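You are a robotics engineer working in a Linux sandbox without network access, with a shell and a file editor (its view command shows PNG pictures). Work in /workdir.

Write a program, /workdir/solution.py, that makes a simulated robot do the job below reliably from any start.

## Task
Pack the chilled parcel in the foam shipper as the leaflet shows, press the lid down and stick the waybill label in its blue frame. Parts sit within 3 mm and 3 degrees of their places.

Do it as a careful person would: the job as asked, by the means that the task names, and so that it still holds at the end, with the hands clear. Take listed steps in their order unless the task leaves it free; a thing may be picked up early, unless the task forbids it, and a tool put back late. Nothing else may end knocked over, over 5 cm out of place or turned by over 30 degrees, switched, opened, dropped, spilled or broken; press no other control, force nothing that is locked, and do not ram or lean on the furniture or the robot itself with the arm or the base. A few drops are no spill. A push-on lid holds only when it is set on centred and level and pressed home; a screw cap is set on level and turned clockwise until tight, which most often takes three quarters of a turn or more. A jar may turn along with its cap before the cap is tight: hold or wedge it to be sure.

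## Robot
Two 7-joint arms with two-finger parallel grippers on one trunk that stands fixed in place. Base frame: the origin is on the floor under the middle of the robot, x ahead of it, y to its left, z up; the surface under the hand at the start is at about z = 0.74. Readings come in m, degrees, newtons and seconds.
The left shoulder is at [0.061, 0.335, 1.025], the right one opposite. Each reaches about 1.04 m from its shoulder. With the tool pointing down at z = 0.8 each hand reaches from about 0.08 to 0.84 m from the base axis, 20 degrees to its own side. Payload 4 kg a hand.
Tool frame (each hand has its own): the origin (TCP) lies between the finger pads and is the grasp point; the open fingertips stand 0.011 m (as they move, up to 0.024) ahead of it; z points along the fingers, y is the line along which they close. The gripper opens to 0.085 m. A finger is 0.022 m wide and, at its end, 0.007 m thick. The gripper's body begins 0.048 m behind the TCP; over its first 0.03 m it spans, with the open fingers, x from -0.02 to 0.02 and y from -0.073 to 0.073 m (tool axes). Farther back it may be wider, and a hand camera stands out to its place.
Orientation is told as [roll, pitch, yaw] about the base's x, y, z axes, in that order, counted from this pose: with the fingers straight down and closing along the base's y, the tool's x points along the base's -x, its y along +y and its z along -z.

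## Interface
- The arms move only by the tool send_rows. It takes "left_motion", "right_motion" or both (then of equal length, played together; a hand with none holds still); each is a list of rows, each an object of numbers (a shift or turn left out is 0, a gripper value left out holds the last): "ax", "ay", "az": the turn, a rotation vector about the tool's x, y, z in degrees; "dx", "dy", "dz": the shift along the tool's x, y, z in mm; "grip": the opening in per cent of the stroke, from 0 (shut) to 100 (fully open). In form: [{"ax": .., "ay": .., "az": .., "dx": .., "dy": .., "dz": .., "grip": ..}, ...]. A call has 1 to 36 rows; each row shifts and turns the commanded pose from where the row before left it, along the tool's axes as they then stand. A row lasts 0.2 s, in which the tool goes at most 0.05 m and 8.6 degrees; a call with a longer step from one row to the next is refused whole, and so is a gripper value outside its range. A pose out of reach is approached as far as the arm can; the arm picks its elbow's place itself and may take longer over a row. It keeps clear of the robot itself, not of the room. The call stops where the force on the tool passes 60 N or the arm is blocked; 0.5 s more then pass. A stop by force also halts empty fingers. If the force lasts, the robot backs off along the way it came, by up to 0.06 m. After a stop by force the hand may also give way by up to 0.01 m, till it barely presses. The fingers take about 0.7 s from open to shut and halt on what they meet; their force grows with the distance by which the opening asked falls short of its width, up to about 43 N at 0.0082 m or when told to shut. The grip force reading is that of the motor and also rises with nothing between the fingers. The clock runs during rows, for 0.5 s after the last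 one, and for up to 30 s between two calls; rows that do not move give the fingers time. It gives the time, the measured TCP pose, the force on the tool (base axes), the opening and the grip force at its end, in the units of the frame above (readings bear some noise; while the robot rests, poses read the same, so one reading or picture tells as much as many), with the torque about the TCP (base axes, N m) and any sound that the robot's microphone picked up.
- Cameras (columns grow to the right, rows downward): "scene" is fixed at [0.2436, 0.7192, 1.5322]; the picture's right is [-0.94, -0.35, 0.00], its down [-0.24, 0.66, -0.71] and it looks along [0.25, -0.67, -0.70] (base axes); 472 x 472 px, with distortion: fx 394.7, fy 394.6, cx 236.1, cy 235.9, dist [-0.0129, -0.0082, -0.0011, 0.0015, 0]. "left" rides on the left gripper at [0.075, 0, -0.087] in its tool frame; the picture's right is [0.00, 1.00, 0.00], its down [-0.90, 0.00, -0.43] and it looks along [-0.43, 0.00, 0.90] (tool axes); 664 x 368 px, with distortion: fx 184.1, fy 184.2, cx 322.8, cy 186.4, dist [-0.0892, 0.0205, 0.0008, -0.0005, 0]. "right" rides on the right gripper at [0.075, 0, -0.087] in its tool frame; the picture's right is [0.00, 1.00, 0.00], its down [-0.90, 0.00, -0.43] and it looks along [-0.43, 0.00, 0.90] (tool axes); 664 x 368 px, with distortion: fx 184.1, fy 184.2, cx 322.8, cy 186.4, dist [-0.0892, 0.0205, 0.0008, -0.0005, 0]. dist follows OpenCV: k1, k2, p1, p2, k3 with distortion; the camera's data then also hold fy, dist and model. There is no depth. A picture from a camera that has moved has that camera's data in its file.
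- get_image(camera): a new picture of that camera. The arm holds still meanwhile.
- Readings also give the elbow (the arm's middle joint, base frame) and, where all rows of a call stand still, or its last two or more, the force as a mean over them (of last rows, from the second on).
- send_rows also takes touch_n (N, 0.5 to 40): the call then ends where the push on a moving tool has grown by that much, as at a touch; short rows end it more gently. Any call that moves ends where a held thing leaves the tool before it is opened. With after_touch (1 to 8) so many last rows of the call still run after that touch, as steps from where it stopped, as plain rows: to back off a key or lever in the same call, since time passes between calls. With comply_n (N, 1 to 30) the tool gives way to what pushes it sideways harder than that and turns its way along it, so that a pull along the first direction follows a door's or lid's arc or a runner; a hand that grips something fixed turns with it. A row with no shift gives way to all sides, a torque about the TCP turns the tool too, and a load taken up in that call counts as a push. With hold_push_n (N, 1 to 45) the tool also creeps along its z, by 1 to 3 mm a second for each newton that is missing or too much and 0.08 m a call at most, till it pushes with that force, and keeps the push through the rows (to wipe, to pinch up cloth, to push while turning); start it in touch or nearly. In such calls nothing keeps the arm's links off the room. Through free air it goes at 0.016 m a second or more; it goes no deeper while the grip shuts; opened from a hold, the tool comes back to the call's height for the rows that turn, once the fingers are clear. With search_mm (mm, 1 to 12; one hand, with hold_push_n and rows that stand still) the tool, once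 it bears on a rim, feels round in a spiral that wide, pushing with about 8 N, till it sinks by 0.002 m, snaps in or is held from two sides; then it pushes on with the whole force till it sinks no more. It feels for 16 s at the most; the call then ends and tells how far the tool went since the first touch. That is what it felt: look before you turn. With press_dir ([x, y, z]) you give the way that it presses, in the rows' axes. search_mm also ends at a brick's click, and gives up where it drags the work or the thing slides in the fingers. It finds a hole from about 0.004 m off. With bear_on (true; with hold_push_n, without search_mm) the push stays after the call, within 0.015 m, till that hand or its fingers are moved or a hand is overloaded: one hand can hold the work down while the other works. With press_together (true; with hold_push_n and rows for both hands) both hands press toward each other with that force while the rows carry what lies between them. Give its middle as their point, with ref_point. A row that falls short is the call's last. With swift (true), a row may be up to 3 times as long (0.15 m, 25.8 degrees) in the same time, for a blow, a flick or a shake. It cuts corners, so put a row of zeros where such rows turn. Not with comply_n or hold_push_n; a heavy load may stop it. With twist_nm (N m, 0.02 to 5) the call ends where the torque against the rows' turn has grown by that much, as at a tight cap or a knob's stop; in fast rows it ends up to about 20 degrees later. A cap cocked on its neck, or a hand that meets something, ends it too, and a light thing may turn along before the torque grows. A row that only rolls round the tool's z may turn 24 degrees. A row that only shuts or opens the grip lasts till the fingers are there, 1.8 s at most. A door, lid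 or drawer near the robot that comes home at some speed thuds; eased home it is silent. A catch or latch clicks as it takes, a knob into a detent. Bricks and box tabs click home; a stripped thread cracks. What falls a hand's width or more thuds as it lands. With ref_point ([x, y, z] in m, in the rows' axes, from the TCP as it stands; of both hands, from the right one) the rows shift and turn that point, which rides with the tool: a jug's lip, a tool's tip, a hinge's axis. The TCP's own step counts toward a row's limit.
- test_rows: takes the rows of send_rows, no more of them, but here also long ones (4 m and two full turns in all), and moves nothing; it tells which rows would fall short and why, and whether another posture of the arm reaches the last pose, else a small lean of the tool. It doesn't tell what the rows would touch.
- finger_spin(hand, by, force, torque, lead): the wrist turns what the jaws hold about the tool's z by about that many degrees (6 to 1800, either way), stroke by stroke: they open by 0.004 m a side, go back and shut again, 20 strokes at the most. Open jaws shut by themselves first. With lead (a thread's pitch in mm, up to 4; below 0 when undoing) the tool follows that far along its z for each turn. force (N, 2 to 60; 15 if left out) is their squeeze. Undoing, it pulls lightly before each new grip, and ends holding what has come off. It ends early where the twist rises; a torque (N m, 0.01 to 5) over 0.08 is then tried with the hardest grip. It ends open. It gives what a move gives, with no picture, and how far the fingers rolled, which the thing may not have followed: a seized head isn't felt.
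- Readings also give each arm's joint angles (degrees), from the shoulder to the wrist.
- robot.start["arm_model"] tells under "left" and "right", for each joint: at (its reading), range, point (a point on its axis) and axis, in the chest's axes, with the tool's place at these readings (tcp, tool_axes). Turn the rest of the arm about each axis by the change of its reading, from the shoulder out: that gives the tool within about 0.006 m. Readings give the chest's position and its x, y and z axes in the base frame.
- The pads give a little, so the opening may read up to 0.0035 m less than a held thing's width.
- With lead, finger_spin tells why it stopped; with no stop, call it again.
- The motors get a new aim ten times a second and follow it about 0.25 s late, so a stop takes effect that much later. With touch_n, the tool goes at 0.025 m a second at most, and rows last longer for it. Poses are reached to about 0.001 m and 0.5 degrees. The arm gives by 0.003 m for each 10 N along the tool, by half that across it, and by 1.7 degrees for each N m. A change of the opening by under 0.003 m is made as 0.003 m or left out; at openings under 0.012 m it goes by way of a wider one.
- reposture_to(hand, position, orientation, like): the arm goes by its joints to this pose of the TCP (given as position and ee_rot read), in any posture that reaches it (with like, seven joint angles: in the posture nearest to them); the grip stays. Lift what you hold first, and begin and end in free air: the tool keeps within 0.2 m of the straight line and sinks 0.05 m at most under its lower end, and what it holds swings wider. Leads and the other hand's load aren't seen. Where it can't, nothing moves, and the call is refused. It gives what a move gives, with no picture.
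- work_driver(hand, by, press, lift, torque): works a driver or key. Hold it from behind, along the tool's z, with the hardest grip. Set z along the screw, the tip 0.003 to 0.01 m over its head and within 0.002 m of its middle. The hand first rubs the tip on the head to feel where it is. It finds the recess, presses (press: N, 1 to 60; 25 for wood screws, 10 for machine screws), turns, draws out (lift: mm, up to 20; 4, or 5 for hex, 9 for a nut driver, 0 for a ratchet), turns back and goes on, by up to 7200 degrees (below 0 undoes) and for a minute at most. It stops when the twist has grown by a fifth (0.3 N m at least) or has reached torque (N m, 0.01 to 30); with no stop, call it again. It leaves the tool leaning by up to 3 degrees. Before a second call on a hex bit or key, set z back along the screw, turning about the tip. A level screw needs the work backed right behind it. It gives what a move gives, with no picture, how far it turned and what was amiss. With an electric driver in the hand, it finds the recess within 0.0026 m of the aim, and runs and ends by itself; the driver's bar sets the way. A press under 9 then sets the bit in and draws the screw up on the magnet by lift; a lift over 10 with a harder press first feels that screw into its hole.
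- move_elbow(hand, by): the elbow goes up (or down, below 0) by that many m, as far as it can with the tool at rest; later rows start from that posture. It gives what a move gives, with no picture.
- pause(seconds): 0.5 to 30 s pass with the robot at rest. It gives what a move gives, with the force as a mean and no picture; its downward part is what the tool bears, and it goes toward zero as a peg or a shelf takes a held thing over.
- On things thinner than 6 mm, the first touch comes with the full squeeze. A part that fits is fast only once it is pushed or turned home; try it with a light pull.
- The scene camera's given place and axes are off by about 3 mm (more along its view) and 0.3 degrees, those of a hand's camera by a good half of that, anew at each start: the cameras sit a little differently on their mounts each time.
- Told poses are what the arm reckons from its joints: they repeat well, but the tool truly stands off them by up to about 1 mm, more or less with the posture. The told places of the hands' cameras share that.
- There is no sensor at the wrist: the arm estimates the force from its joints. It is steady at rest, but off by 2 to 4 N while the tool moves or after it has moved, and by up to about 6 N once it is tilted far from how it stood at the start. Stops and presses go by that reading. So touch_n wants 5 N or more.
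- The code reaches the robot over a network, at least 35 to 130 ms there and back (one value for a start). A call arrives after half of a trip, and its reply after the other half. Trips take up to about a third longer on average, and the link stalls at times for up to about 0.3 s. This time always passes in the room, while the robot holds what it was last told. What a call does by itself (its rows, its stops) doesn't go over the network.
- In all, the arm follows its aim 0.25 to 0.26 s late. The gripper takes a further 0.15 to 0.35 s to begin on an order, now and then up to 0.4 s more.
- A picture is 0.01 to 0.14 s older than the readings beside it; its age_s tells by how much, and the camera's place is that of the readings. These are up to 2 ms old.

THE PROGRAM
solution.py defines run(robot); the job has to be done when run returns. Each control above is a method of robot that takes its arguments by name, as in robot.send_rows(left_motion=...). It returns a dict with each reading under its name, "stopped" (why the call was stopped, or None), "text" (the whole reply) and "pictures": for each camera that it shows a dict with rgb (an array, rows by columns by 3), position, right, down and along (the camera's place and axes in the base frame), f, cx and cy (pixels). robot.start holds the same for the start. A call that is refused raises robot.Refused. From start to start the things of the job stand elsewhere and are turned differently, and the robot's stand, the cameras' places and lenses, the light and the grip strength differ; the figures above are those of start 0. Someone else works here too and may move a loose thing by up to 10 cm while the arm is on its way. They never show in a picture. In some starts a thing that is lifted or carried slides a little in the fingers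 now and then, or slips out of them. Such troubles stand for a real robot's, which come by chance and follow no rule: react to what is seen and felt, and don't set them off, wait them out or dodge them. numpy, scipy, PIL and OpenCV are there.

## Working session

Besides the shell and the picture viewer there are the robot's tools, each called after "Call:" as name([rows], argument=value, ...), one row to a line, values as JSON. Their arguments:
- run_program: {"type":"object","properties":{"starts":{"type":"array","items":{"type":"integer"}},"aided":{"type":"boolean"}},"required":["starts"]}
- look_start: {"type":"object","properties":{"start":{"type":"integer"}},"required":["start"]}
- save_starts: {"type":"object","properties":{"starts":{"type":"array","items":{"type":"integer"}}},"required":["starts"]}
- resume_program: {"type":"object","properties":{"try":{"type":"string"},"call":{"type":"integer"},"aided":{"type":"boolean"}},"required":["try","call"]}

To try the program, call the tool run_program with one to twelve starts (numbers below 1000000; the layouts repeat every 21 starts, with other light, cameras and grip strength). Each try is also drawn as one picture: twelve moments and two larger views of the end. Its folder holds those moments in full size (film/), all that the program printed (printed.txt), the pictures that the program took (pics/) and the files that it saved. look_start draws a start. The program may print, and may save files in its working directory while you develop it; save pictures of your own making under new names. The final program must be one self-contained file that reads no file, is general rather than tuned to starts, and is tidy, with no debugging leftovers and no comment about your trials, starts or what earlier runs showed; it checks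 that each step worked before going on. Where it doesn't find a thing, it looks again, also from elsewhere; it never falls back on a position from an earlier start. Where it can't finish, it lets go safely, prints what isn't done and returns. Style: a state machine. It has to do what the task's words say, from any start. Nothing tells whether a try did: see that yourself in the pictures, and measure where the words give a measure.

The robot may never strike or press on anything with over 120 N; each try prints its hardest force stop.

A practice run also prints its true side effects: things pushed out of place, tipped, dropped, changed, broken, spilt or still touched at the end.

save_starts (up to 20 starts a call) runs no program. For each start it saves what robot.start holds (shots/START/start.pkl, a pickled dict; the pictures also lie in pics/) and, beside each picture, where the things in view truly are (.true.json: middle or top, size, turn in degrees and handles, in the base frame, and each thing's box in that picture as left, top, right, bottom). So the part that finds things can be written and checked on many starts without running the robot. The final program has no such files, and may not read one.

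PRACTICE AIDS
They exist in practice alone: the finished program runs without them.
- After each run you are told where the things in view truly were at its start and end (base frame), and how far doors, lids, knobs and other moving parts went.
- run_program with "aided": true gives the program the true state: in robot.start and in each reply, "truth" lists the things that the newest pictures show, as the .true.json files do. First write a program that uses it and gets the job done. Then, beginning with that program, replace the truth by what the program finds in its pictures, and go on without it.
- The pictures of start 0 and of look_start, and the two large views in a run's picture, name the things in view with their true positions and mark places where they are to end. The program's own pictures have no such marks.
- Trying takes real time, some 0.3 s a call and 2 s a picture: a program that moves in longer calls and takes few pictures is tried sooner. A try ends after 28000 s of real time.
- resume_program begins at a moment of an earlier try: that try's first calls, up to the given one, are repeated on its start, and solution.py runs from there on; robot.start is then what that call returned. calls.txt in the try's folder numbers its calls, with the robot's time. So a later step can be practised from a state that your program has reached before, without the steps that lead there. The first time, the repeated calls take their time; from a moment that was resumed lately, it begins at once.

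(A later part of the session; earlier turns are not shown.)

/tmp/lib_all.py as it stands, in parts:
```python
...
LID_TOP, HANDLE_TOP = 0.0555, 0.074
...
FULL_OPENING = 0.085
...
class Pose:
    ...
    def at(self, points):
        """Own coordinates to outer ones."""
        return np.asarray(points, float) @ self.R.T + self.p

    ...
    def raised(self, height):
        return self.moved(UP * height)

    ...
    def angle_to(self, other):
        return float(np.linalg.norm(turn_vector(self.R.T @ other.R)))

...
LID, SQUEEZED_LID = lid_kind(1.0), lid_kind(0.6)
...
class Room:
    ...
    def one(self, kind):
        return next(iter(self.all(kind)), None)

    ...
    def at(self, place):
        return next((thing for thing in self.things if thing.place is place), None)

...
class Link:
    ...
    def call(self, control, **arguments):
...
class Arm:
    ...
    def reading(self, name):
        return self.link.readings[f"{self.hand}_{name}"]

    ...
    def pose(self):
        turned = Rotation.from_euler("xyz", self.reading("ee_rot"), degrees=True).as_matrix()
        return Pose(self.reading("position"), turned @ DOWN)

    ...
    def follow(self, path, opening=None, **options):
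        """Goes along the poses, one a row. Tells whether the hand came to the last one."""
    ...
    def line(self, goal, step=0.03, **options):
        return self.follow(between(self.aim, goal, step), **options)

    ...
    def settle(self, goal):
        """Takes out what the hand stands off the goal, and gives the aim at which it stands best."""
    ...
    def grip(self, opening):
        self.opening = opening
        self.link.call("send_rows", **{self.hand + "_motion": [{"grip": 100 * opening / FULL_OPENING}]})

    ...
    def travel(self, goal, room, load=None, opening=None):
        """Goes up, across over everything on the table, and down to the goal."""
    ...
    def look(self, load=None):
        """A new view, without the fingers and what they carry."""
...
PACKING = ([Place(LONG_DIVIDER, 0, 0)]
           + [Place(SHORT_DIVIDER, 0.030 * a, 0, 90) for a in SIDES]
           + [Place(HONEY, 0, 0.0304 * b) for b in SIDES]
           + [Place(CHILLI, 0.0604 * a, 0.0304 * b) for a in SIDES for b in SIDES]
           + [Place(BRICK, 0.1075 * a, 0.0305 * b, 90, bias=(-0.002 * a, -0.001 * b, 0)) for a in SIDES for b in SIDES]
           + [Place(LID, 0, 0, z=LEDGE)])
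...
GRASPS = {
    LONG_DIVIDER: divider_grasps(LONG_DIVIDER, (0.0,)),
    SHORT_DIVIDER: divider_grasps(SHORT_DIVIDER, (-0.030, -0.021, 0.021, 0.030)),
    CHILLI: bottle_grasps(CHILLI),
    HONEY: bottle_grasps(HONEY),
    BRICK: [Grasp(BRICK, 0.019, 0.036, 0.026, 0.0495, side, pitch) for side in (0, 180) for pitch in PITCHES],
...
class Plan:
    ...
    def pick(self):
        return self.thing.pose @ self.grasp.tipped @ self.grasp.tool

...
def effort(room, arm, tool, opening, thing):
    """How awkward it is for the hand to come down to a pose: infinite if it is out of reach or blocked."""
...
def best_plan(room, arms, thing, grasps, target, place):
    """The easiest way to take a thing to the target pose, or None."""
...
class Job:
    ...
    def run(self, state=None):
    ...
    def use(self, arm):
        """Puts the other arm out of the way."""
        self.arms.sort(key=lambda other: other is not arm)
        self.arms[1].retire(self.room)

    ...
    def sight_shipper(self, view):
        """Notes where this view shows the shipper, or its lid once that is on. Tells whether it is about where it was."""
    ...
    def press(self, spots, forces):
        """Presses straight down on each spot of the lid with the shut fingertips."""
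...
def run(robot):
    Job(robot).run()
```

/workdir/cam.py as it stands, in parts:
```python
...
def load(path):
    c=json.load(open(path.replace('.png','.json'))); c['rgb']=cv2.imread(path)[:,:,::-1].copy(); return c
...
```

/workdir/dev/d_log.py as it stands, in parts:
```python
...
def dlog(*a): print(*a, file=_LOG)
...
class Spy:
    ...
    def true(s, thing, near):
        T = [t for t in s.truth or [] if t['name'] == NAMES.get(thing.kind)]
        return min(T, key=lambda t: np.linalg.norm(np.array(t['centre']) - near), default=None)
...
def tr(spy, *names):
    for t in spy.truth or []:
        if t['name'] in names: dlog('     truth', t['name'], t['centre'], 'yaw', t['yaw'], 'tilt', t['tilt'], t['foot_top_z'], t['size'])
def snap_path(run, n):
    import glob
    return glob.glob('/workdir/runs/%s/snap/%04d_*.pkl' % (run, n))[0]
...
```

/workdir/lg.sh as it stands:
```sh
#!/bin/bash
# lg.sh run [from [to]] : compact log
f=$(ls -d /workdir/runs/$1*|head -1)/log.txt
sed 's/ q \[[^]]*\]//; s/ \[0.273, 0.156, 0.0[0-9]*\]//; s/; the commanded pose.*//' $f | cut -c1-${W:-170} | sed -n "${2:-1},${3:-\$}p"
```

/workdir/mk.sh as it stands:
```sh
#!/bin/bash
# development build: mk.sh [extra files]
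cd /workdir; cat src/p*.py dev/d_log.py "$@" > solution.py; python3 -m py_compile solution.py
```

```bash
cd /workdir; for r in runs/01[0-9]* runs/02[0-46]*; do echo "$r: $(grep -c . $r/log.txt) $(sed -n '/^RESUME *=.*snap_path/,$p' $r/solution.py | grep -v '^def \|^$' | head -12 | tr '\n' ';' | cut -c1-420)"; done; W=200 ./lg.sh 026 | grep "PULL\|FORCE\|truth" | head -30
```

```text
runs/010_start3: 58 RESUME=(snap_path('009_start3',257),'choose');    job.choose(); plan=job.plan; arm=plan.arm; obs=job.arms[1]; room=job.room;    job.approach(); job.take(); job.carry();    obs.travel(Pose((0.381,-0.07,0.905),hand_axes(270,-45)),room);    def see(tag):;        dlog(tag); obs.look(); tr(spy,'foam lid','foam shipper');    put=plan.put(room); entry=put.raised(0.014);    arm.line(entry.at_height(arm.aim.p[2])); arm.line(e
runs/011_start3: 93 RESUME=(snap_path('009_start3',257),'choose');    job.choose(); plan=job.plan; arm=plan.arm; room=job.room;    job.approach(); lid=plan.thing;    def see(tag):;        dlog(tag); arm.look(); tr(spy,'foam lid');    def trial(pick,w,back):;        arm.grip(w); arm.follow([arm.aim]*4); ;        arm.line(arm.aim.raised(0.02),0.007); arm.follow([arm.aim]*3); see('held %.4f'%w); dlog('     torque',arm.reading('ft_torque'))
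runs/012_start3: 103 RESUME=(snap_path('009_start3',257),'choose');    job.choose(); plan=job.plan; arm=plan.arm; room=job.room;    job.approach(); lid=plan.thing;    def see(tag):;        dlog(tag); arm.look(); tr(spy,'foam lid');    def trial(w):;        job.locate(lid,arm.look());        pick=plan.pick(); arm.line(pick,0.01); arm.settle(pick);        arm.grip(w); arm.follow([arm.aim]*4); see('gripped %.4f'%w);        arm.line(pick.rai
runs/013_start3: 98 RESUME=(snap_path('009_start3',257),'choose');FREE6=freedoms(("shift",(1,0,0),0.005),("shift",(0,1,0),0.005),("shift",UP,0.008),("turn",UP,3),("turn",(1,0,0),3),("turn",(0,1,0),3));    job.choose(); plan=job.plan; arm=plan.arm; obs=job.arms[1]; room=job.room;    job.approach(); lid=plan.thing;    def see(tag):;        dlog(tag); obs.look(); tr(spy,'foam lid','foam shipper');    pick=plan.pick(); arm.line(pick,0.01); 
runs/014_start3: 187 RESUME=(snap_path('009_start3',257),'choose');FREE6=freedoms(("shift",(1,0,0),0.005),("shift",(0,1,0),0.005),("shift",UP,0.008),("turn",UP,3),("turn",(1,0,0),3),("turn",(0,1,0),3));    job.choose(); plan=job.plan; arm=plan.arm; obs=job.arms[1]; room=job.room;    job.approach(); lid=plan.thing;    def see(tag):;        dlog(tag); obs.look(); tr(spy,'foam lid','foam shipper');    def own(tag):;        dlog(tag); v=arm.
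runs/015_start3: 66 RESUME=(snap_path('009_start3',257),'choose');FREE6=freedoms(("shift",(1,0,0),0.005),("shift",(0,1,0),0.005),("shift",UP,0.008),("turn",UP,3),("turn",(1,0,0),3),("turn",(0,1,0),3));    job.choose(); plan=job.plan; arm=plan.arm; room=job.room;    job.approach(); lid=plan.thing;    pick=plan.pick(); arm.line(pick.raised(0.02)); arm.line(pick,0.01); arm.settle(pick); arm.grip(0); arm.follow([arm.aim]*2); plan.note_hold(
runs/016_start3: 39 RESUME=(snap_path('009_start3',257),'choose');FREE6=freedoms(("shift",(1,0,0),0.005),("shift",(0,1,0),0.005),("shift",UP,0.008),("turn",UP,3),("turn",(1,0,0),3),("turn",(0,1,0),3));    job.choose(); plan=job.plan; arm=plan.arm; room=job.room;    job.approach(); lid=plan.thing;    pick=plan.pick(); arm.line(pick.raised(0.02)); arm.line(pick,0.01); arm.settle(pick); arm.grip(0); arm.follow([arm.aim]*2); plan.note_hold(
runs/017_start3: 112 RESUME=(snap_path('009_start3',257),'choose');FREE6=freedoms(("shift",(1,0,0),0.005),("shift",(0,1,0),0.005),("shift",UP,0.008),("turn",UP,3),("turn",(1,0,0),3),("turn",(0,1,0),3));    job.choose(); plan=job.plan; arm=plan.arm; room=job.room;    job.approach(); lid=plan.thing;    pick=plan.pick(); arm.line(pick.raised(0.02)); arm.line(pick,0.01); arm.settle(pick); arm.grip(0); arm.follow([arm.aim]*2); plan.note_hold(
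runs/018_start3: 97 RESUME=(snap_path('009_start3',257),'choose');FREE6=freedoms(("shift",(1,0,0),0.005),("shift",(0,1,0),0.005),("shift",UP,0.008),("turn",UP,3),("turn",(1,0,0),3),("turn",(0,1,0),3));    job.choose(); plan=job.plan; arm=plan.arm; room=job.room;    job.approach(); lid=plan.thing;    pick=plan.pick(); arm.line(pick.raised(0.02)); arm.line(pick,0.01); arm.settle(pick); arm.grip(0); arm.follow([arm.aim]*2); plan.note_hold(
runs/019_start3: 135 RESUME=(snap_path('009_start3',257),'choose');FREE6=freedoms(("shift",(1,0,0),0.005),("shift",(0,1,0),0.005),("shift",UP,0.008),("turn",UP,3),("turn",(1,0,0),3),("turn",(0,1,0),3));    job.choose(); plan=job.plan; arm=plan.arm; room=job.room;    job.approach(); lid=plan.thing;    pick=plan.pick(); arm.line(pick.raised(0.02)); arm.line(pick,0.01); arm.settle(pick); arm.grip(0); arm.follow([arm.aim]*2); plan.note_hold(
runs/020_start3: 119 RESUME=(snap_path('009_start3',257),'choose');FREE6=freedoms(("shift",(1,0,0),0.005),("shift",(0,1,0),0.005),("shift",UP,0.008),("turn",UP,3),("turn",(1,0,0),3),("turn",(0,1,0),3));    job.choose(); plan=job.plan; arm=plan.arm; room=job.room;    job.approach(); lid=plan.thing;    pick=plan.pick(); arm.line(pick.raised(0.02)); arm.line(pick,0.01); arm.settle(pick); arm.grip(0); arm.follow([arm.aim]*2); plan.note_hold(
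runs/021_start3: 116 RESUME=(snap_path('009_start3',257),'choose');FREE6=freedoms(("shift",(1,0,0),0.005),("shift",(0,1,0),0.005),("shift",UP,0.008),("turn",UP,3),("turn",(1,0,0),3),("turn",(0,1,0),3));    job.choose(); plan=job.plan; arm=plan.arm; room=job.room;    job.approach(); lid=plan.thing;    pick=plan.pick(); arm.line(pick.raised(0.02)); arm.line(pick,0.01); arm.settle(pick); arm.grip(0); arm.follow([arm.aim]*2); plan.note_hold(
runs/022_start3: 241 RESUME=(snap_path('009_start3',257),'choose');
runs/023_start3: 159 RESUME=(snap_path('009_start3',257),'choose');MOST_SETBACKS=1;
runs/024_start3: 126 RESUME=(snap_path('009_start3',257),'choose');MOST_SETBACKS=1;    room=job.room; lid=room.one(LID); arm=job.arms[0];    end=lid.pose if lid.pose.R[0,0]>0 else lid.pose@Pose.flat(0,0,0,180);    g=end@Grasp(LID,0.041,0.085,0.085,LID_TOP+0.001,0,0,-HANDLE_AT).tool;    arm.travel(g.raised(0.04),room,opening=FULL_OPENING); arm.line(g,0.01); arm.grip(0); arm.follow([arm.aim]*2); arm.line(g.raised(0.08),0.01);    for p in (
runs/026_start3: 164 RESUME=(snap_path('009_start3',257),'choose');MOST_SETBACKS=1;    room=job.room; lid=room.one(LID); arm=job.arms[0];    gs=[(effort(room,arm,lid.pose@g.tool,0.085,lid)+g.cost+arm.aim.angle_to(lid.pose@g.tool)/90,lid.pose@g.tool) for g in GRASPS[LID]];    g=min(gs,key=lambda x:x[0])[1];    arm.travel(g.raised(0.04),room,opening=FULL_OPENING); arm.line(g,0.01); arm.settle(g); arm.grip(0); arm.follow([arm.aim]); a=arm.a
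FORCE 10
PULL [0.2, 0.8, -10.4] [-0.07, -0.34, 0.0] 0.0692
     truth foam shipper [0.485, 0.077, 0.773] yaw 4.0 tilt 0 [0.74, 0.805]
     truth foam lid [0.484, 0.077, 0.832] yaw 4.0 tilt 1 [0.794, 0.871]
FORCE 16
PULL [0.8, 0.7, -8.6] [-0.18, -0.11, -0.11] 0.0692
     truth foam shipper [0.486, 0.077, 0.773] yaw 4.0 tilt 0 [0.74, 0.805]
     truth foam lid [0.486, 0.077, 0.832] yaw 4.0 tilt 1 [0.794, 0.871]
FORCE 22
PULL [0.0, 0.3, -9.7] [0.06, -0.31, -0.29] 0.0692
     truth foam shipper [0.488, 0.077, 0.773] yaw 4.0 tilt 0 [0.74, 0.805]
     truth foam lid [0.487, 0.077, 0.833] yaw 4.0 tilt 1 [0.794, 0.871]
FORCE 28
PULL [-0.1, 0.3, -9.5] [-0.15, -0.6, -0.16] 0.0692
     truth foam shipper [0.49, 0.077, 0.773] yaw 4.0 tilt 1 [0.74, 0.806]
     truth foam lid [0.488, 0.077, 0.833] yaw 4.0 tilt 1 [0.794, 0.871]
FORCE 34
PULL [0.2, -0.2, -10.5] [0.13, -0.28, -0.12] 0.0692
     truth foam shipper [0.492, 0.077, 0.773] yaw 4.0 tilt 1 [0.74, 0.805]
     truth foam lid [0.49, 0.077, 0.832] yaw 4.0 tilt 1 [0.794, 0.871]
FORCE 40
PULL [0.2, -0.4, -10.1] [0.15, -0.15, -0.14] 0.0692
     truth foam shipper [0.494, 0.077, 0.773] yaw 4.0 tilt 1 [0.74, 0.805]
     truth foam lid [0.493, 0.077, 0.833] yaw 4.0 tilt 1 [0.794, 0.871]
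FORCE 45
PULL [-0.8, -0.1, -9.1] [0.05, -0.26, -0.16] 0.0692
     truth foam shipper [0.495, 0.077, 0.773] yaw 4.0 tilt 1 [0.74, 0.805]
     truth foam lid [0.494, 0.077, 0.833] yaw 4.0 tilt 1 [0.794, 0.871]
```

```bash
cd /workdir; cat > dev/x14.py <<'EOF'
RESUME=(snap_path('009_start3',257),'choose')
MOST_SETBACKS=1
def STOP_AT(job,name): return name=='press_lid'
def pull(job,spy,h=0.008,op=0.0):
    room=job.room; lid=room.one(LID); arm=job.arms[0]
    gs=[(effort(room,arm,lid.pose@g.tool,0.085,lid)+g.cost+arm.aim.angle_to(lid.pose@g.tool)/90,lid.pose@g.tool) for g in GRASPS[LID]]
    g=min(gs,key=lambda x:x[0])[1]
    arm.travel(g.raised(0.04),room,opening=FULL_OPENING); arm.line(g,0.01); arm.settle(g); arm.grip(op); arm.follow([arm.aim]); a=arm.aim
    arm.line(a.raised(h),0.003); arm.follow([arm.aim]*2); dlog('PULL',op,arm.reading('contact_force'),arm.reading('ft_torque'),arm.width,arm.reading('grasp_force'))
    v=arm.look(); tr(spy,'foam lid','foam shipper')
    arm.line(a,0.003); arm.grip(FULL_OPENING); arm.line(g.raised(0.04)); job.sight_shipper(arm.look())
    return arm.width
def HOOK(job,spy):
    job.run(job.choose)
    lid=job.room.one(LID)
    dlog('UNPRESSED')
    pull(job,spy,op=0.066); pull(job,spy)
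    for f in (35,):
        job.press(lid.pose.at([(0,0,LID_TOP)]),(f,)); dlog('FORCE',f)
        pull(job,spy,op=0.066); pull(job,spy,op=0.063); pull(job,spy)
EOF
./mk.sh dev/x14.py
```

```text
(no output)
```

Call:
resume_program(try="009_start3", call=257, aided=true)

```text
start 3: the program ran to its end; ended at 556 s after 92 calls; force stops 0; side effects: none; picture: runs/028_start3/film.png
truly, at the start (base frame, m): foam shipper middle [0.484, 0.077, 0.771], turned 4.0 degrees; long divider middle [0.763, 0.03, 0.767], turned -90.0 degrees; short divider middle [0.725, 0.03, 0.767], turned -90.0 degrees; short divider middle [0.687, 0.03, 0.767], turned -90.0 degrees; chilli sauce bottle middle [0.618, -0.098, 0.779], turned -72.0 degrees; honey bottle middle [0.698, -0.354, 0.779], turned -131.0 degrees; chilli sauce bottle middle [0.566, -0.194, 0.779], turned -36.0 degrees; chilli sauce bottle middle [0.453, -0.356, 0.779], turned 163.0 degrees; honey bottle middle [0.716, -0.128, 0.779], turned 111.0 degrees; chilli sauce bottle middle [0.425, -0.178, 0.779], turned 45.0 degrees; ice brick middle [0.335, 0.349, 0.774], turned 142.0 degrees; ice brick middle [0.623, 0.437, 0.774], turned -33.0 degrees; ice brick middle [0.378, 0.236, 0.774], turned 121.0 degrees; ice brick middle [0.857, 0.391, 0.774], turned -126.0 degrees; foam lid middle [0.588, 0.27, 0.777], turned -2.0 degrees; waybill label middle [0.718, -0.24, 0.815], turned -90.0 degrees
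truly, at the end (base frame, m): foam shipper middle [0.491, 0.078, 0.771], turned 4.0 degrees; foam lid middle [0.491, 0.078, 0.831], turned 4.0 degrees; waybill label middle [0.718, -0.24, 0.815], turned -90.0 degrees; platen roller middle [0.495, -0.52, 0.755], turned -90.0 degrees; print head middle [0.555, -0.5, 0.765], turned -90.0 degrees; leaflet middle [0.886, 0.094, 0.873], turned -88.0 degrees; roll cover middle [0.66, -0.495, 0.785], turned -90.0 degrees; label feeder middle [0.736, -0.24, 0.777], turned -90.0 degrees; printer body middle [0.605, -0.723, 0.775], turned -90.0 degrees
```

```bash
cd /workdir; W=200 ./lg.sh 028 | grep "PULL\|FORCE\|truth\|UNPR\|heard\|Error"
```

```text
UNPRESSED
PULL 0.066 [1.8, 0.3, -0.1] [-0.02, 0.01, -0.11] 0.0665 4.4
     truth foam shipper [0.484, 0.077, 0.771] yaw 4.0 tilt 0 [0.74, 0.803]
     truth foam lid [0.484, 0.077, 0.838] yaw 4.0 tilt 0 [0.8, 0.876]
PULL 0.0 [0.3, -0.1, -9.5] [0.02, -0.28, -0.16] 0.0692 34.7
     truth foam shipper [0.486, 0.078, 0.774] yaw 4.0 tilt 1 [0.74, 0.807]
     truth foam lid [0.485, 0.077, 0.834] yaw 4.0 tilt 1 [0.794, 0.873]
FORCE 35
PULL 0.066 [-2.0, -0.5, -1.7] [0.01, -0.11, -0.28] 0.0692 11.6
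     truth foam shipper [0.487, 0.078, 0.771] yaw 4.0 tilt 0 [0.74, 0.803]
     truth foam lid [0.487, 0.078, 0.835] yaw 4.0 tilt 2 [0.794, 0.876]
PULL 0.063 [-0.2, -0.7, -9.2] [0.14, -0.22, -0.21] 0.0692 21.3
     truth foam shipper [0.49, 0.079, 0.774] yaw 4.0 tilt 1 [0.74, 0.808]
     truth foam lid [0.488, 0.079, 0.834] yaw 4.0 tilt 1 [0.794, 0.873]
PULL 0.0 [-0.5, 1.1, -10.4] [-0.15, -0.54, -0.34] 0.0692 34.4
     truth foam shipper [0.491, 0.078, 0.774] yaw 4.0 tilt 1 [0.74, 0.808]
     truth foam lid [0.49, 0.078, 0.834] yaw 4.0 tilt 1 [0.794, 0.873]
```

```bash
cd /workdir; cat > dev/x15.py <<'EOF'
RESUME=(snap_path('009_start3',257),'choose')
MOST_SETBACKS=1
def STOP_AT(job,name): return name=='press_lid'
def pull(job,spy,op=0.0):
    room=job.room; lid=room.one(LID); arm=job.arms[0]
    gs=[(effort(room,arm,lid.pose@g.tool,0.085,lid)+g.cost+arm.aim.angle_to(lid.pose@g.tool)/90,lid.pose@g.tool) for g in GRASPS[LID]]
    g=min(gs,key=lambda x:x[0])[1]
    arm.travel(g.raised(0.04),room,opening=FULL_OPENING); arm.line(g,0.01); arm.settle(g); arm.grip(op); arm.follow([arm.aim]*2); a=arm.aim
    out=[(round(arm.reading('contact_force')[2],1),round(1000*(arm.pose.p[2]-a.p[2]),1))]
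    for k in range(1,9):
        job.link.call('send_rows',**{arm.hand+'_motion':[{'dz':-1},{},{},{}]}); out.append((round(arm.reading('contact_force')[2],1),round(1000*(arm.pose.p[2]-a.p[2]),1)))
    arm.aim=a.raised(0.008)
    dlog('PULL',op,out,arm.width,arm.reading('grasp_force'))
    v=arm.look(); tr(spy,'foam lid','foam shipper')
    arm.line(a,0.003); arm.grip(FULL_OPENING); arm.line(g.raised(0.04)); job.sight_shipper(arm.look())
    return arm.width
def HOOK(job,spy):
    job.run(job.choose)
    lid=job.room.one(LID)
    dlog('UNPRESSED')
    pull(job,spy,op=0.066); pull(job,spy,op=0.065)
    for f in (35,45):
        job.press(lid.pose.at([(0,0,LID_TOP)]),(f,)); dlog('FORCE',f)
        pull(job,spy,op=0.066); pull(job,spy,op=0.065)
EOF
./mk.sh dev/x15.py
```

```text
(no output)
```

Call:
resume_program(try="009_start3", call=257, aided=true)

```text
start 3: the program ran to its end; ended at 629 s after 142 calls; force stops 0; side effects: none; picture: runs/029_start3/film.png
truly, at the start (base frame, m): foam shipper middle [0.484, 0.077, 0.771], turned 4.0 degrees; long divider middle [0.763, 0.03, 0.767], turned -90.0 degrees; short divider middle [0.725, 0.03, 0.767], turned -90.0 degrees; short divider middle [0.687, 0.03, 0.767], turned -90.0 degrees; chilli sauce bottle middle [0.618, -0.098, 0.779], turned -72.0 degrees; honey bottle middle [0.698, -0.354, 0.779], turned -131.0 degrees; chilli sauce bottle middle [0.566, -0.194, 0.779], turned -36.0 degrees; chilli sauce bottle middle [0.453, -0.356, 0.779], turned 163.0 degrees; honey bottle middle [0.716, -0.128, 0.779], turned 111.0 degrees; chilli sauce bottle middle [0.425, -0.178, 0.779], turned 45.0 degrees; ice brick middle [0.335, 0.349, 0.774], turned 142.0 degrees; ice brick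 middle [0.623, 0.437, 0.774], turned -33.0 degrees; ice brick middle [0.378, 0.236, 0.774], turned 121.0 degrees; ice brick middle [0.857, 0.391, 0.774], turned -126.0 degrees; foam lid middle [0.588, 0.27, 0.777], turned -2.0 degrees; waybill label middle [0.718, -0.24, 0.815], turned -90.0 degrees
truly, at the end (base frame, m): foam shipper middle [0.491, 0.077, 0.771], turned 4.0 degrees; foam lid middle [0.492, 0.077, 0.831], turned 4.0 degrees; waybill label middle [0.718, -0.24, 0.815], turned -90.0 degrees; platen roller middle [0.495, -0.52, 0.755], turned -90.0 degrees; print head middle [0.555, -0.5, 0.765], turned -90.0 degrees; leaflet middle [0.886, 0.094, 0.873], turned -88.0 degrees; roll cover middle [0.66, -0.495, 0.785], turned -90.0 degrees; label feeder middle [0.736, -0.24, 0.777], turned -90.0 degrees; printer body middle [0.605, -0.723, 0.775], turned -90.0 degrees
```

```bash
cd /workdir; W=260 ./lg.sh 029 | grep "PULL\|FORCE\|truth\|UNPR\|heard\|Error"
```

```text
UNPRESSED
PULL 0.066 [(0.9, np.float64(-0.1)), (0.5, np.float64(0.1)), (-1.3, np.float64(0.9)), (-1.7, np.float64(3.3)), (-1.7, np.float64(4.3)), (-1.6, np.float64(5.2)), (-1.4, np.float64(6.2)), (-1.9, np.float64(7.2)), (-1.6, np.float64(8.3))] 0.0688 12.2
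     truth foam shipper [0.485, 0.077, 0.771] yaw 4.0 tilt 0 [0.74, 0.803]
     truth foam lid [0.485, 0.077, 0.836] yaw 4.0 tilt 2 [0.794, 0.877]
PULL 0.065 [(0.8, np.float64(-0.2)), (-1.2, np.float64(-0.0)), (-1.8, np.float64(0.4)), (-2.8, np.float64(4.3)), (-2.4, np.float64(5.2)), (-1.9, np.float64(5.3)), (-2.6, np.float64(6.1)), (-2.5, np.float64(7.0)), (-2.6, np.float64(8.1))] 0.0688 15.8
     truth foam shipper [0.486, 0.077, 0.771] yaw 4.0 tilt 0 [0.74, 0.803]
     truth foam lid [0.486, 0.077, 0.836] yaw 4.0 tilt 2 [0.794, 0.877]
FORCE 35
PULL 0.066 [(0.4, np.float64(0.7)), (0.4, np.float64(0.7)), (-2.3, np.float64(0.7)), (-4.9, np.float64(1.1)), (-2.2, np.float64(4.9)), (-1.8, np.float64(6.2)), (-0.7, np.float64(6.3)), (-0.9, np.float64(6.7)), (-0.9, np.float64(7.9))] 0.0684 10.0
     truth foam shipper [0.487, 0.077, 0.771] yaw 4.0 tilt 0 [0.74, 0.803]
     truth foam lid [0.487, 0.077, 0.835] yaw 4.0 tilt 2 [0.794, 0.876]
PULL 0.065 [(2.4, np.float64(0.2)), (0.2, np.float64(0.2)), (-2.6, np.float64(0.3)), (-5.3, np.float64(0.6)), (-2.8, np.float64(3.3)), (-2.3, np.float64(5.7)), (-2.5, np.float64(6.3)), (-2.5, np.float64(7.4)), (-2.7, np.float64(8.3))] 0.0688 15.1
     truth foam shipper [0.489, 0.077, 0.771] yaw 4.0 tilt 0 [0.74, 0.803]
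     truth foam lid [0.489, 0.077, 0.836] yaw 4.0 tilt 2 [0.794, 0.877]
FORCE 45
PULL 0.066 [(-0.9, np.float64(-0.1)), (-1.0, np.float64(-0.1)), (-3.5, np.float64(0.2)), (-6.0, np.float64(0.2)), (-3.2, np.float64(3.8)), (-2.3, np.float64(4.9)), (-1.7, np.float64(4.5)), (-0.6, np.float64(5.8)), (0.0, np.float64(6.9))] 0.0673 2.6
     truth foam shipper [0.49, 0.077, 0.771] yaw 4.0 tilt 0 [0.74, 0.803]
     truth foam lid [0.489, 0.077, 0.837] yaw 4.0 tilt 1 [0.798, 0.875]
PULL 0.065 [(0.9, np.float64(-0.7)), (-1.9, np.float64(-0.4)), (-2.8, np.float64(3.2)), (-2.6, np.float64(4.3)), (-2.2, np.float64(5.8)), (-0.7, np.float64(5.5)), (-1.7, np.float64(6.0)), (-2.1, np.float64(7.0)), (-2.1, np.float64(7.9))] 0.0692 16.6
     truth foam shipper [0.491, 0.077, 0.771] yaw 4.0 tilt 0 [0.74, 0.803]
     truth foam lid [0.491, 0.077, 0.836] yaw 4.0 tilt 2 [0.794, 0.878]
```

```bash
cd /workdir; cat > dev/x16.py <<'EOF'
RESUME=(snap_path('025_start27',538),'choose')
def pull(job,spy,op=0.065,tag=''):
    room=job.room; lid=room.one(LID); arm=job.arms[0]
    gs=[(effort(room,arm,lid.pose@g.tool,0.085,lid)+g.cost+arm.aim.angle_to(lid.pose@g.tool)/90,lid.pose@g.tool) for g in GRASPS[LID]]
    g=min(gs,key=lambda x:x[0])[1]
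    arm.travel(g.raised(0.04),room,opening=FULL_OPENING); arm.line(g,0.01); arm.settle(g); arm.grip(op); arm.follow([arm.aim]*2); a=arm.aim
    out=[(round(arm.reading('contact_force')[2],1),round(float(1000*(arm.pose.p[2]-a.p[2])),1))]
    for k in range(1,9):
        job.link.call('send_rows',**{arm.hand+'_motion':[{'dz':-0.7},{},{}]}); out.append((round(arm.reading('contact_force')[2],1),round(float(1000*(arm.pose.p[2]-a.p[2])),1)))
    arm.aim=a.raised(0.0056)
    dlog('PULL',tag,out,arm.width,arm.reading('grasp_force'))
    arm.line(a.raised(0.014),0.003)
    v=arm.look(); tr(spy,'foam lid')
    arm.line(a.raised(0.002),0.003); arm.grip(FULL_OPENING); arm.line(g.raised(0.04)); job.sight_shipper(arm.look()); tr(spy,'foam lid','foam shipper')
    return arm.width
def HOOK(job,spy):
    lid=job.room.one(LID)
    pull(job,spy,tag='pipeline'); pull(job,spy,tag='loose')
    for f in (10,20,35):
        job.press(lid.pose.at([(0,0,LID_TOP)]),(f,))
        pull(job,spy,tag=str(f)); pull(job,spy,tag='loose')
EOF
./mk.sh dev/x16.py
```

```text
(no output)
```

Call:
resume_program(try="025_start27", call=538, aided=true)

```text
start 27: the program ran to its end; ended at 889 s after 175 calls; force stops 0; side effects: none; picture: runs/030_start27/film.png
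truly, at the start (base frame, m): foam shipper middle [0.619, -0.153, 0.771], turned -87.0 degrees; long divider middle [0.813, -0.12, 0.767], turned -90.0 degrees; short divider middle [0.775, -0.12, 0.767], turned -90.0 degrees; short divider middle [0.737, -0.12, 0.767], turned -90.0 degrees; chilli sauce bottle middle [0.399, -0.287, 0.779], turned 169.0 degrees; honey bottle middle [0.464, -0.171, 0.779], turned -19.0 degrees; chilli sauce bottle middle [0.658, -0.412, 0.779], turned 99.0 degrees; chilli sauce bottle middle [0.543, -0.43, 0.779], turned -73.0 degrees; honey bottle middle [0.828, -0.491, 0.779], turned -152.0 degrees; chilli sauce bottle middle [0.361, -0.427, 0.779], turned -17.0 degrees; ice brick middle [0.866, 0.241, 0.774], turned -117.0 degrees; ice brick middle [0.67, 0.292, 0.774], turned -37.0 degrees; ice brick middle [0.742, 0.261, 0.774], turned -73.0 degrees; ice brick middle [0.472, 0.24, 0.774], turned 10.0 degrees; foam lid middle [0.675, 0.131, 0.777], turned 0.0 degrees; waybill label middle [0.778, -0.365, 0.815], turned -84.0 degrees
truly, at the end (base frame, m): foam shipper middle [0.624, -0.143, 0.771], turned -88.0 degrees; foam lid middle [0.624, -0.142, 0.831], turned -88.0 degrees; waybill label middle [0.778, -0.365, 0.815], turned -84.0 degrees; post cap middle [0.405, 0.489, 0.747], turned -90.0 degrees; code plate middle [0.525, 0.52, 0.763], turned -90.0 degrees; post cap middle [0.405, 0.545, 0.747], turned -90.0 degrees; post cap middle [0.405, 0.601, 0.747], turned -90.0 degrees; leaflet middle [0.93, -0.048, 0.873], turned -91.0 degrees; code plate middle [0.525, 0.624, 0.763], turned -90.0 degrees; shelf divider middle [0.64, 0.492, 0.768], turned -90.0 degrees; shelf divider middle [0.64, 0.532, 0.768], turned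 -90.0 degrees; shelf divider middle [0.64, 0.572, 0.768], turned -90.0 degrees; shelf divider middle [0.64, 0.612, 0.768], turned -90.0 degrees; shelf divider middle [0.64, 0.652, 0.768], turned -90.0 degrees; label feeder middle [0.795, -0.363, 0.777], turned -84.0 degrees
```

```bash
cd /workdir; W=260 ./lg.sh 030 | grep "PULL\|FORCE\|truth\|UNPR\|heard\|Error"
```

```text
PULL pipeline [(2.1, 0.2), (1.5, 0.1), (-0.6, 0.3), (-1.0, 0.3), (-3.7, 0.5), (-1.3, 3.3), (-1.2, 3.7), (-0.9, 3.8), (-1.2, 4.3)] 0.0691 16.3
     truth foam lid [0.621, -0.154, 0.838] yaw -87.0 tilt 3 [0.794, 0.882]
     truth foam shipper [0.621, -0.152, 0.771] yaw -87.0 tilt 0 [0.74, 0.803]
     truth foam lid [0.621, -0.152, 0.831] yaw -87.0 tilt 0 [0.794, 0.868]
PULL loose [(1.6, -0.4), (1.6, -0.2), (-1.0, -0.0), (-1.1, 0.3), (-2.7, 3.5), (-2.2, 3.2), (-2.5, 3.8), (-2.8, 5.5), (-1.9, 5.6)] 0.0688 15.8
     truth foam lid [0.621, -0.152, 0.839] yaw -87.0 tilt 3 [0.794, 0.883]
     truth foam shipper [0.621, -0.151, 0.771] yaw -87.0 tilt 0 [0.74, 0.803]
     truth foam lid [0.621, -0.15, 0.831] yaw -87.0 tilt 0 [0.794, 0.868]
PULL 10 [(4.1, 1.0), (1.5, 0.9), (-0.8, 0.9), (-1.1, 1.0), (-3.5, 1.1), (-4.1, 1.4), (-0.8, 4.8), (-1.1, 4.4), (-1.0, 5.3)] 0.0691 16.8
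     truth foam lid [0.621, -0.151, 0.838] yaw -87.0 tilt 3 [0.794, 0.882]
     truth foam shipper [0.622, -0.15, 0.771] yaw -87.0 tilt 0 [0.74, 0.803]
     truth foam lid [0.621, -0.149, 0.831] yaw -87.0 tilt 0 [0.794, 0.868]
PULL loose [(2.5, 0.3), (0.3, 0.3), (-2.2, 0.4), (-2.4, 0.5), (-5.0, 0.6), (-6.3, 0.9), (-3.5, 4.8), (-3.2, 5.3), (-2.5, 5.3)] 0.0691 17.0
     truth foam lid [0.622, -0.15, 0.837] yaw -87.0 tilt 3 [0.794, 0.881]
     truth foam shipper [0.622, -0.148, 0.771] yaw -87.0 tilt 0 [0.74, 0.803]
     truth foam lid [0.622, -0.148, 0.831] yaw -87.0 tilt 0 [0.794, 0.868]
PULL 20 [(2.6, 0.2), (0.7, 0.2), (-2.0, 0.3), (-2.4, 0.3), (-4.8, 0.9), (-2.8, 3.2), (-2.5, 4.2), (-2.5, 4.7), (-2.3, 5.3)] 0.0691 16.9
     truth foam lid [0.622, -0.149, 0.838] yaw -88.0 tilt 3 [0.794, 0.882]
     truth foam shipper [0.622, -0.147, 0.771] yaw -87.0 tilt 0 [0.74, 0.803]
     truth foam lid [0.622, -0.146, 0.831] yaw -87.0 tilt 0 [0.794, 0.868]
PULL loose [(1.0, -0.2), (0.1, -0.3), (-2.4, -0.2), (-5.0, 0.0), (-4.9, 0.2), (-5.5, 0.3), (-2.9, 4.1), (-3.1, 4.9), (-2.5, 5.1)] 0.0691 16.8
     truth foam lid [0.623, -0.147, 0.837] yaw -88.0 tilt 3 [0.794, 0.881]
     truth foam shipper [0.623, -0.145, 0.771] yaw -88.0 tilt 0 [0.74, 0.803]
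     truth foam lid [0.623, -0.145, 0.831] yaw -88.0 tilt 0 [0.794, 0.868]
PULL 35 [(3.9, 0.9), (1.9, 0.9), (1.3, 0.9), (-1.0, 1.0), (-3.4, 1.4), (-4.2, 1.7), (-1.4, 5.5), (0.1, 4.4), (-0.4, 5.1)] 0.0691 17.3
     truth foam lid [0.623, -0.146, 0.838] yaw -88.0 tilt 3 [0.794, 0.881]
     truth foam shipper [0.623, -0.144, 0.771] yaw -88.0 tilt 0 [0.74, 0.803]
     truth foam lid [0.623, -0.143, 0.831] yaw -88.0 tilt 0 [0.794, 0.868]
PULL loose [(0.7, 0.9), (0.9, 1.1), (-1.8, 1.2), (-2.6, 1.1), (-4.5, 1.3), (-3.4, 2.4), (-2.3, 4.4), (-1.9, 4.5), (-1.9, 5.0)] 0.0691 17.1
     truth foam lid [0.624, -0.145, 0.838] yaw -88.0 tilt 3 [0.794, 0.882]
     truth foam shipper [0.624, -0.143, 0.771] yaw -88.0 tilt 0 [0.74, 0.803]
     truth foam lid [0.624, -0.142, 0.831] yaw -88.0 tilt 0 [0.794, 0.868]
```

```bash
cd /workdir; ls runs/025_start35/film; python3 -c "
import cv2
im=cv2.imread('runs/025_start35/film.png'); print(im.shape)
"; cat start0/pics/000_left.json | head -c 600; ls start0/pics shots/0 shots/0/pics; python3 -c "
import json
d=json.load(open('shots/0/pics/000_scene.true.json')); print({k:(v if k!='things' else len(v)) for k,v in d.items()})"
```

```text
00_0s.png
01_36s.png
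02_63s.png
03_101s.png
04_130s.png
05_185s.png
06_234s.png
07_330s.png
08_410s.png
09_565s.png
10_662s.png
11_703s.png
(1000, 1280, 3)
{"position": [0.4626, 0.0803, 1.0785], "right": [0.0005, 1.0, 0.0003], "down": [0.9033, -0.0006, 0.429], "along": [0.429, 0.0001, -0.9033], "f": 184.1, "cx": 322.8, "cy": 186.4, "fy": 184.2, "dist": [-0.0892, 0.0205, 0.0008, -0.0005, 0], "model": "radial", "age_s": 0.078}shots/0:
pics
start.pkl

shots/0/pics:
000_left.json
000_left.png
000_left.true.json
000_right.json
000_right.png
000_right.true.json
000_scene.json
000_scene.png
000_scene.true.json

start0/pics:
000_left.json
000_left.png
000_right.json
000_right.png
000_scene.json
000_scene.png
{'time_s': 0.0, 'things': 16}
```

View /workdir/runs/025_start35/film.png

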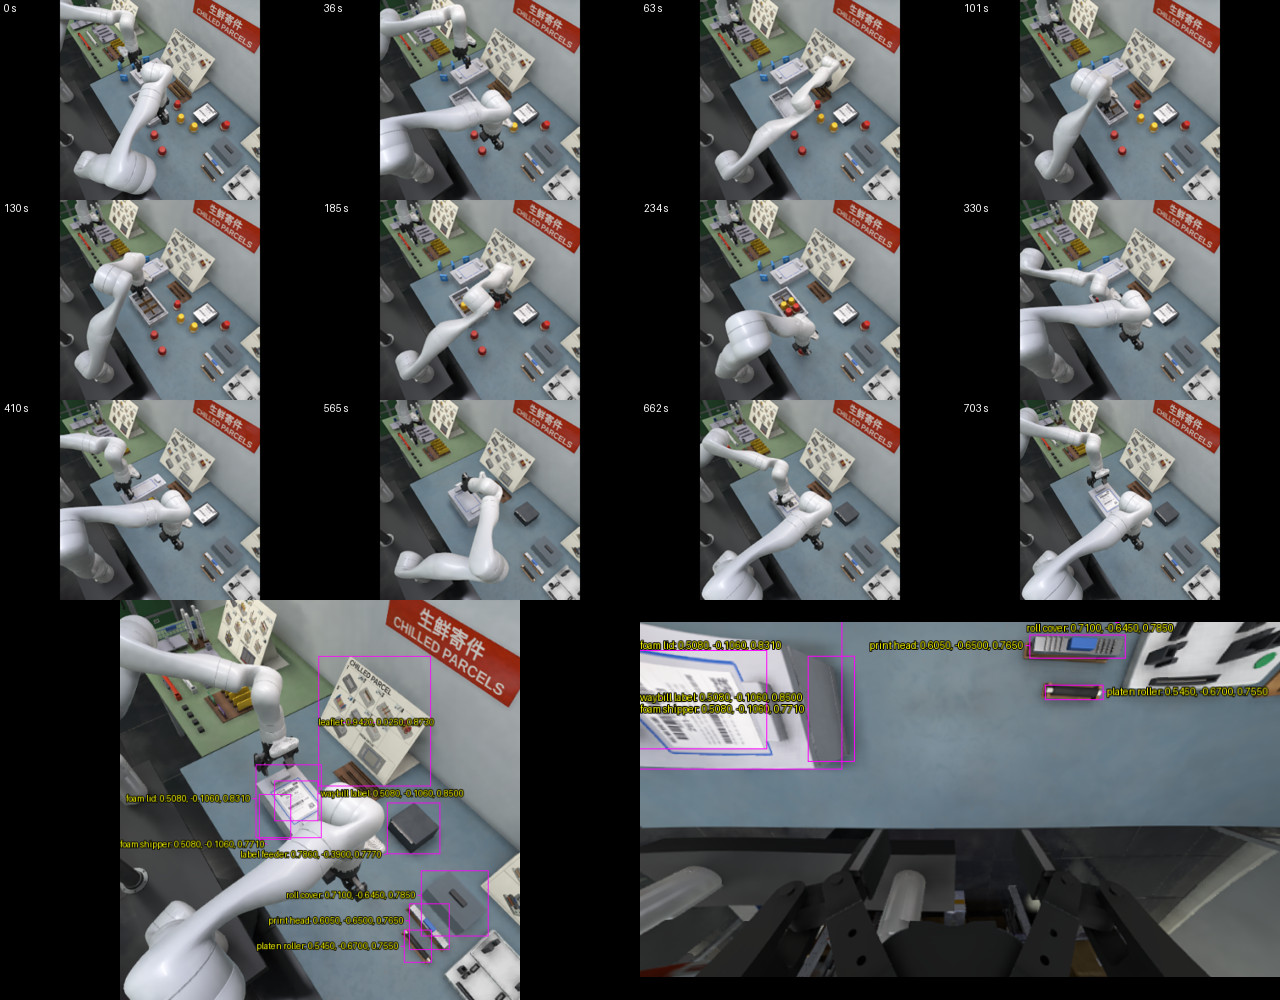

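```bash
cd /workdir; ls runs/009_start3/snap | head -20 | tr '\n' ' '; cat > dev/x17.py <<'EOF'
RESUME=(snap_path('009_start3',257),'choose')
MOST_SETBACKS=1
def STOP_AT(job,name): return name=='press_lid'
def handle(job,op):
    room=job.room; lid=room.one(LID); arm=job.arms[0]
    gs=[(effort(room,arm,lid.pose@g.tool,0.085,lid)+g.cost+arm.aim.angle_to(lid.pose@g.tool)/90,lid.pose@g.tool) for g in GRASPS[LID]]
    g=min(gs,key=lambda x:x[0])[1]
    arm.travel(g.raised(0.04),room,opening=FULL_OPENING); arm.line(g,0.01); arm.settle(g); arm.grip(op); arm.follow([arm.aim]*2); return arm,arm.aim
def pull(job,spy,tag,op=0.0655,arm=None,a=None):
    if not arm: arm,a=handle(job,op)
    out=[]
    for k in range(1,8):
        job.link.call('send_rows',**{arm.hand+'_motion':[{'dz':-1.2},{},{}]}); out.append((round(arm.reading('contact_force')[2],1),round(float(1000*(arm.pose.p[2]-a.p[2])),1)))
    arm.aim=a.raised(0.0084)
    dlog('PULL',tag,out,arm.width,arm.reading('grasp_force'))
    v=arm.look(); tr(spy,'foam lid','foam shipper')
    arm.line(a.raised(0.002),0.003); arm.grip(FULL_OPENING); arm.line(a.raised(0.04)); job.sight_shipper(arm.look())
def HOOK(job,spy):
    room=job.room
    # inner parts: push, regrip, lift
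    for place in (PACKING[3],PACKING[9]):
        th=room.at(place); plan=best_plan(room,job.arms,th,GRASPS[th.kind],th.pose,place); arm=plan.arm; job.use(arm); g=plan.pick()
        arm.travel(g.raised(0.04),room,opening=plan.grasp.release); arm.line(g,0.005,touch_n=10); arm.grip(0); a=arm.aim
        arm.follow([arm.aim]*12,hold_push_n=30); dlog('PUSHED',arm.reading('contact_force')); arm.line(a,0.003); arm.grip(plan.grasp.release); arm.line(g); arm.grip(0)
        out=[]
        for k in range(1,8):
            job.link.call('send_rows',**{arm.hand+'_motion':[{'dz':-1.2},{},{}]}); out.append((round(arm.reading('contact_force')[2],1),round(float(1000*(arm.pose.p[2]-a.p[2])),1)))
        dlog('PULL',th.kind.name,out); arm.aim=arm.pose; arm.line(g,0.003,touch_n=8); arm.grip(plan.grasp.release); arm.line(g.raised(0.06))
    job.run(job.choose)
    lid=room.one(LID); arm=job.arms[0]
    job.press(lid.pose.at([(0,0,LID_TOP)]),(20,)); arm=job.arms[0]
    pad=arm.aim.raised(-0.035); arm.line(pad.raised(0.002)); arm.follow([arm.aim]*20,hold_push_n=45); arm.line(arm.aim.raised(-0.004),0.001); arm.follow([arm.aim]*15); dlog('PUSHED',arm.reading('contact_force')); arm.line(pad.raised(0.035))
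    pull(job,spy,'hard long')
    job.press(lid.pose.at([(x,y,LID_TOP) for x in (-0.122,0.122) for y in (-0.06,0.06)]),(25,)*4)
    pull(job,spy,'corners')
    arm,a=handle(job,0.0655); arm.follow([arm.aim]*12,hold_push_n=25); dlog('PUSHED',arm.reading('contact_force')); arm.line(a,0.003); 
    pull(job,spy,'in grip',arm=arm,a=a)
    # free air
    arm.line(arm.aim.raised(-0.01),0.003); a=arm.aim; out=[]
    for k in range(1,8):
        job.link.call('send_rows',**{arm.hand+'_motion':[{'dz':-1.2},{},{}]}); out.append((round(arm.reading('contact_force')[2],1),round(float(1000*(arm.pose.p[2]-a.p[2])),1)))
    dlog('PULL air',out)
EOF
./mk.sh dev/x17.py
```

```text
0028_choose.pkl 0043_choose.pkl 0061_choose.pkl 0079_choose.pkl 0096_choose.pkl 0114_choose.pkl 0129_choose.pkl 0149_choose.pkl 0169_choose.pkl 0187_choose.pkl 0207_choose.pkl 0224_choose.pkl 0240_choose.pkl 0257_choose.pkl 0277_choose.pkl 0277_press_lid.pkl 0284_take_label.pkl 
```

Call:
resume_program(try="009_start3", call=257, aided=true)

```text
start 3: the program ran to its end; ended at 661 s after 142 calls; force stops 0; side effects: none; picture: runs/031_start3/film.png
truly, at the start (base frame, m): foam shipper middle [0.484, 0.077, 0.771], turned 4.0 degrees; long divider middle [0.763, 0.03, 0.767], turned -90.0 degrees; short divider middle [0.725, 0.03, 0.767], turned -90.0 degrees; short divider middle [0.687, 0.03, 0.767], turned -90.0 degrees; chilli sauce bottle middle [0.618, -0.098, 0.779], turned -72.0 degrees; honey bottle middle [0.698, -0.354, 0.779], turned -131.0 degrees; chilli sauce bottle middle [0.566, -0.194, 0.779], turned -36.0 degrees; chilli sauce bottle middle [0.453, -0.356, 0.779], turned 163.0 degrees; honey bottle middle [0.716, -0.128, 0.779], turned 111.0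 degrees; chilli sauce bottle middle [0.425, -0.178, 0.779], turned 45.0 degrees; ice brick middle [0.335, 0.349, 0.774], turned 142.0 degrees; ice brick middle [0.623, 0.437, 0.774], turned -33.0 degrees; ice brick middle [0.378, 0.236, 0.774], turned 121.0 degrees; ice brick middle [0.857, 0.391, 0.774], turned -126.0 degrees; foam lid middle [0.588, 0.27, 0.777], turned -2.0 degrees; waybill label middle [0.718, -0.24, 0.815], turned -90.0 degrees
truly, at the end (base frame, m): foam shipper middle [0.489, 0.074, 0.771], turned 5.0 degrees; foam lid middle [0.489, 0.074, 0.831], turned 5.0 degrees; waybill label middle [0.718, -0.24, 0.815], turned -90.0 degrees; platen roller middle [0.495, -0.52, 0.755], turned -90.0 degrees; print head middle [0.555, -0.5, 0.765], turned -90.0 degrees; leaflet middle [0.886, 0.094, 0.873], turned -88.0 degrees; roll cover middle [0.66, -0.495, 0.785], turned -90.0 degrees; label feeder middle [0.736, -0.24, 0.777], turned -90.0 degrees; printer body middle [0.605, -0.723, 0.775], turned -90.0 degrees
```

```bash
cd /workdir; W=260 ./lg.sh 031 | grep "PULL\|PUSHED\|FORCE\|truth\|UNPR\|heard\|Error\|setback"
```

```text
PUSHED [-2.7, 3.8, 29.2]
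PULL honey bottle [(2.1, -10.7), (1.2, -10.4), (0.4, -8.2), (0.3, -7.7), (1.5, -5.8), (0.0, -5.4), (-1.3, -4.3)]
PUSHED [0.8, -8.4, 30.6]
PULL ice brick [(2.8, -10.0), (-0.5, -10.2), (-1.0, -9.8), (-4.9, -9.2), (-6.3, -8.0), (-6.3, -6.9), (-5.8, -5.8)]
PUSHED [-3.1, 2.6, 49.0]
PULL hard long [(-0.4, 0.0), (-1.2, 1.6), (-1.6, 2.8), (-1.0, 4.2), (-0.7, 4.4), (-1.7, 6.0), (-1.7, 6.9)] 0.0665 3.9
     truth foam shipper [0.489, 0.074, 0.771] yaw 5.0 tilt 0 [0.74, 0.803]
     truth foam lid [0.489, 0.074, 0.838] yaw 5.0 tilt 0 [0.8, 0.875]
PULL corners [(-1.7, 0.1), (-3.5, 0.5), (-2.6, 3.1), (-2.5, 4.2), (-2.6, 5.1), (-3.1, 6.6), (-3.0, 6.9)] 0.0692 13.4
     truth foam shipper [0.491, 0.074, 0.771] yaw 5.0 tilt 0 [0.74, 0.803]
     truth foam lid [0.491, 0.074, 0.835] yaw 5.0 tilt 2 [0.794, 0.876]
PUSHED [1.4, 1.6, 23.9]
PULL in grip [(12.1, -6.9), (10.3, -6.8), (8.7, -6.8), (7.2, -6.8), (6.0, -6.8), (3.6, -6.8), (1.2, -6.7)] 0.0699 15.5
     truth foam shipper [0.489, 0.074, 0.771] yaw 5.0 tilt 0 [0.74, 0.803]
     truth foam lid [0.489, 0.074, 0.831] yaw 5.0 tilt 0 [0.794, 0.868]
PULL air [(-0.3, 0.8), (-0.4, 1.7), (-0.5, 2.9), (-0.9, 3.9), (-0.8, 5.2), (-1.1, 6.0), (-2.6, 8.1)]
```

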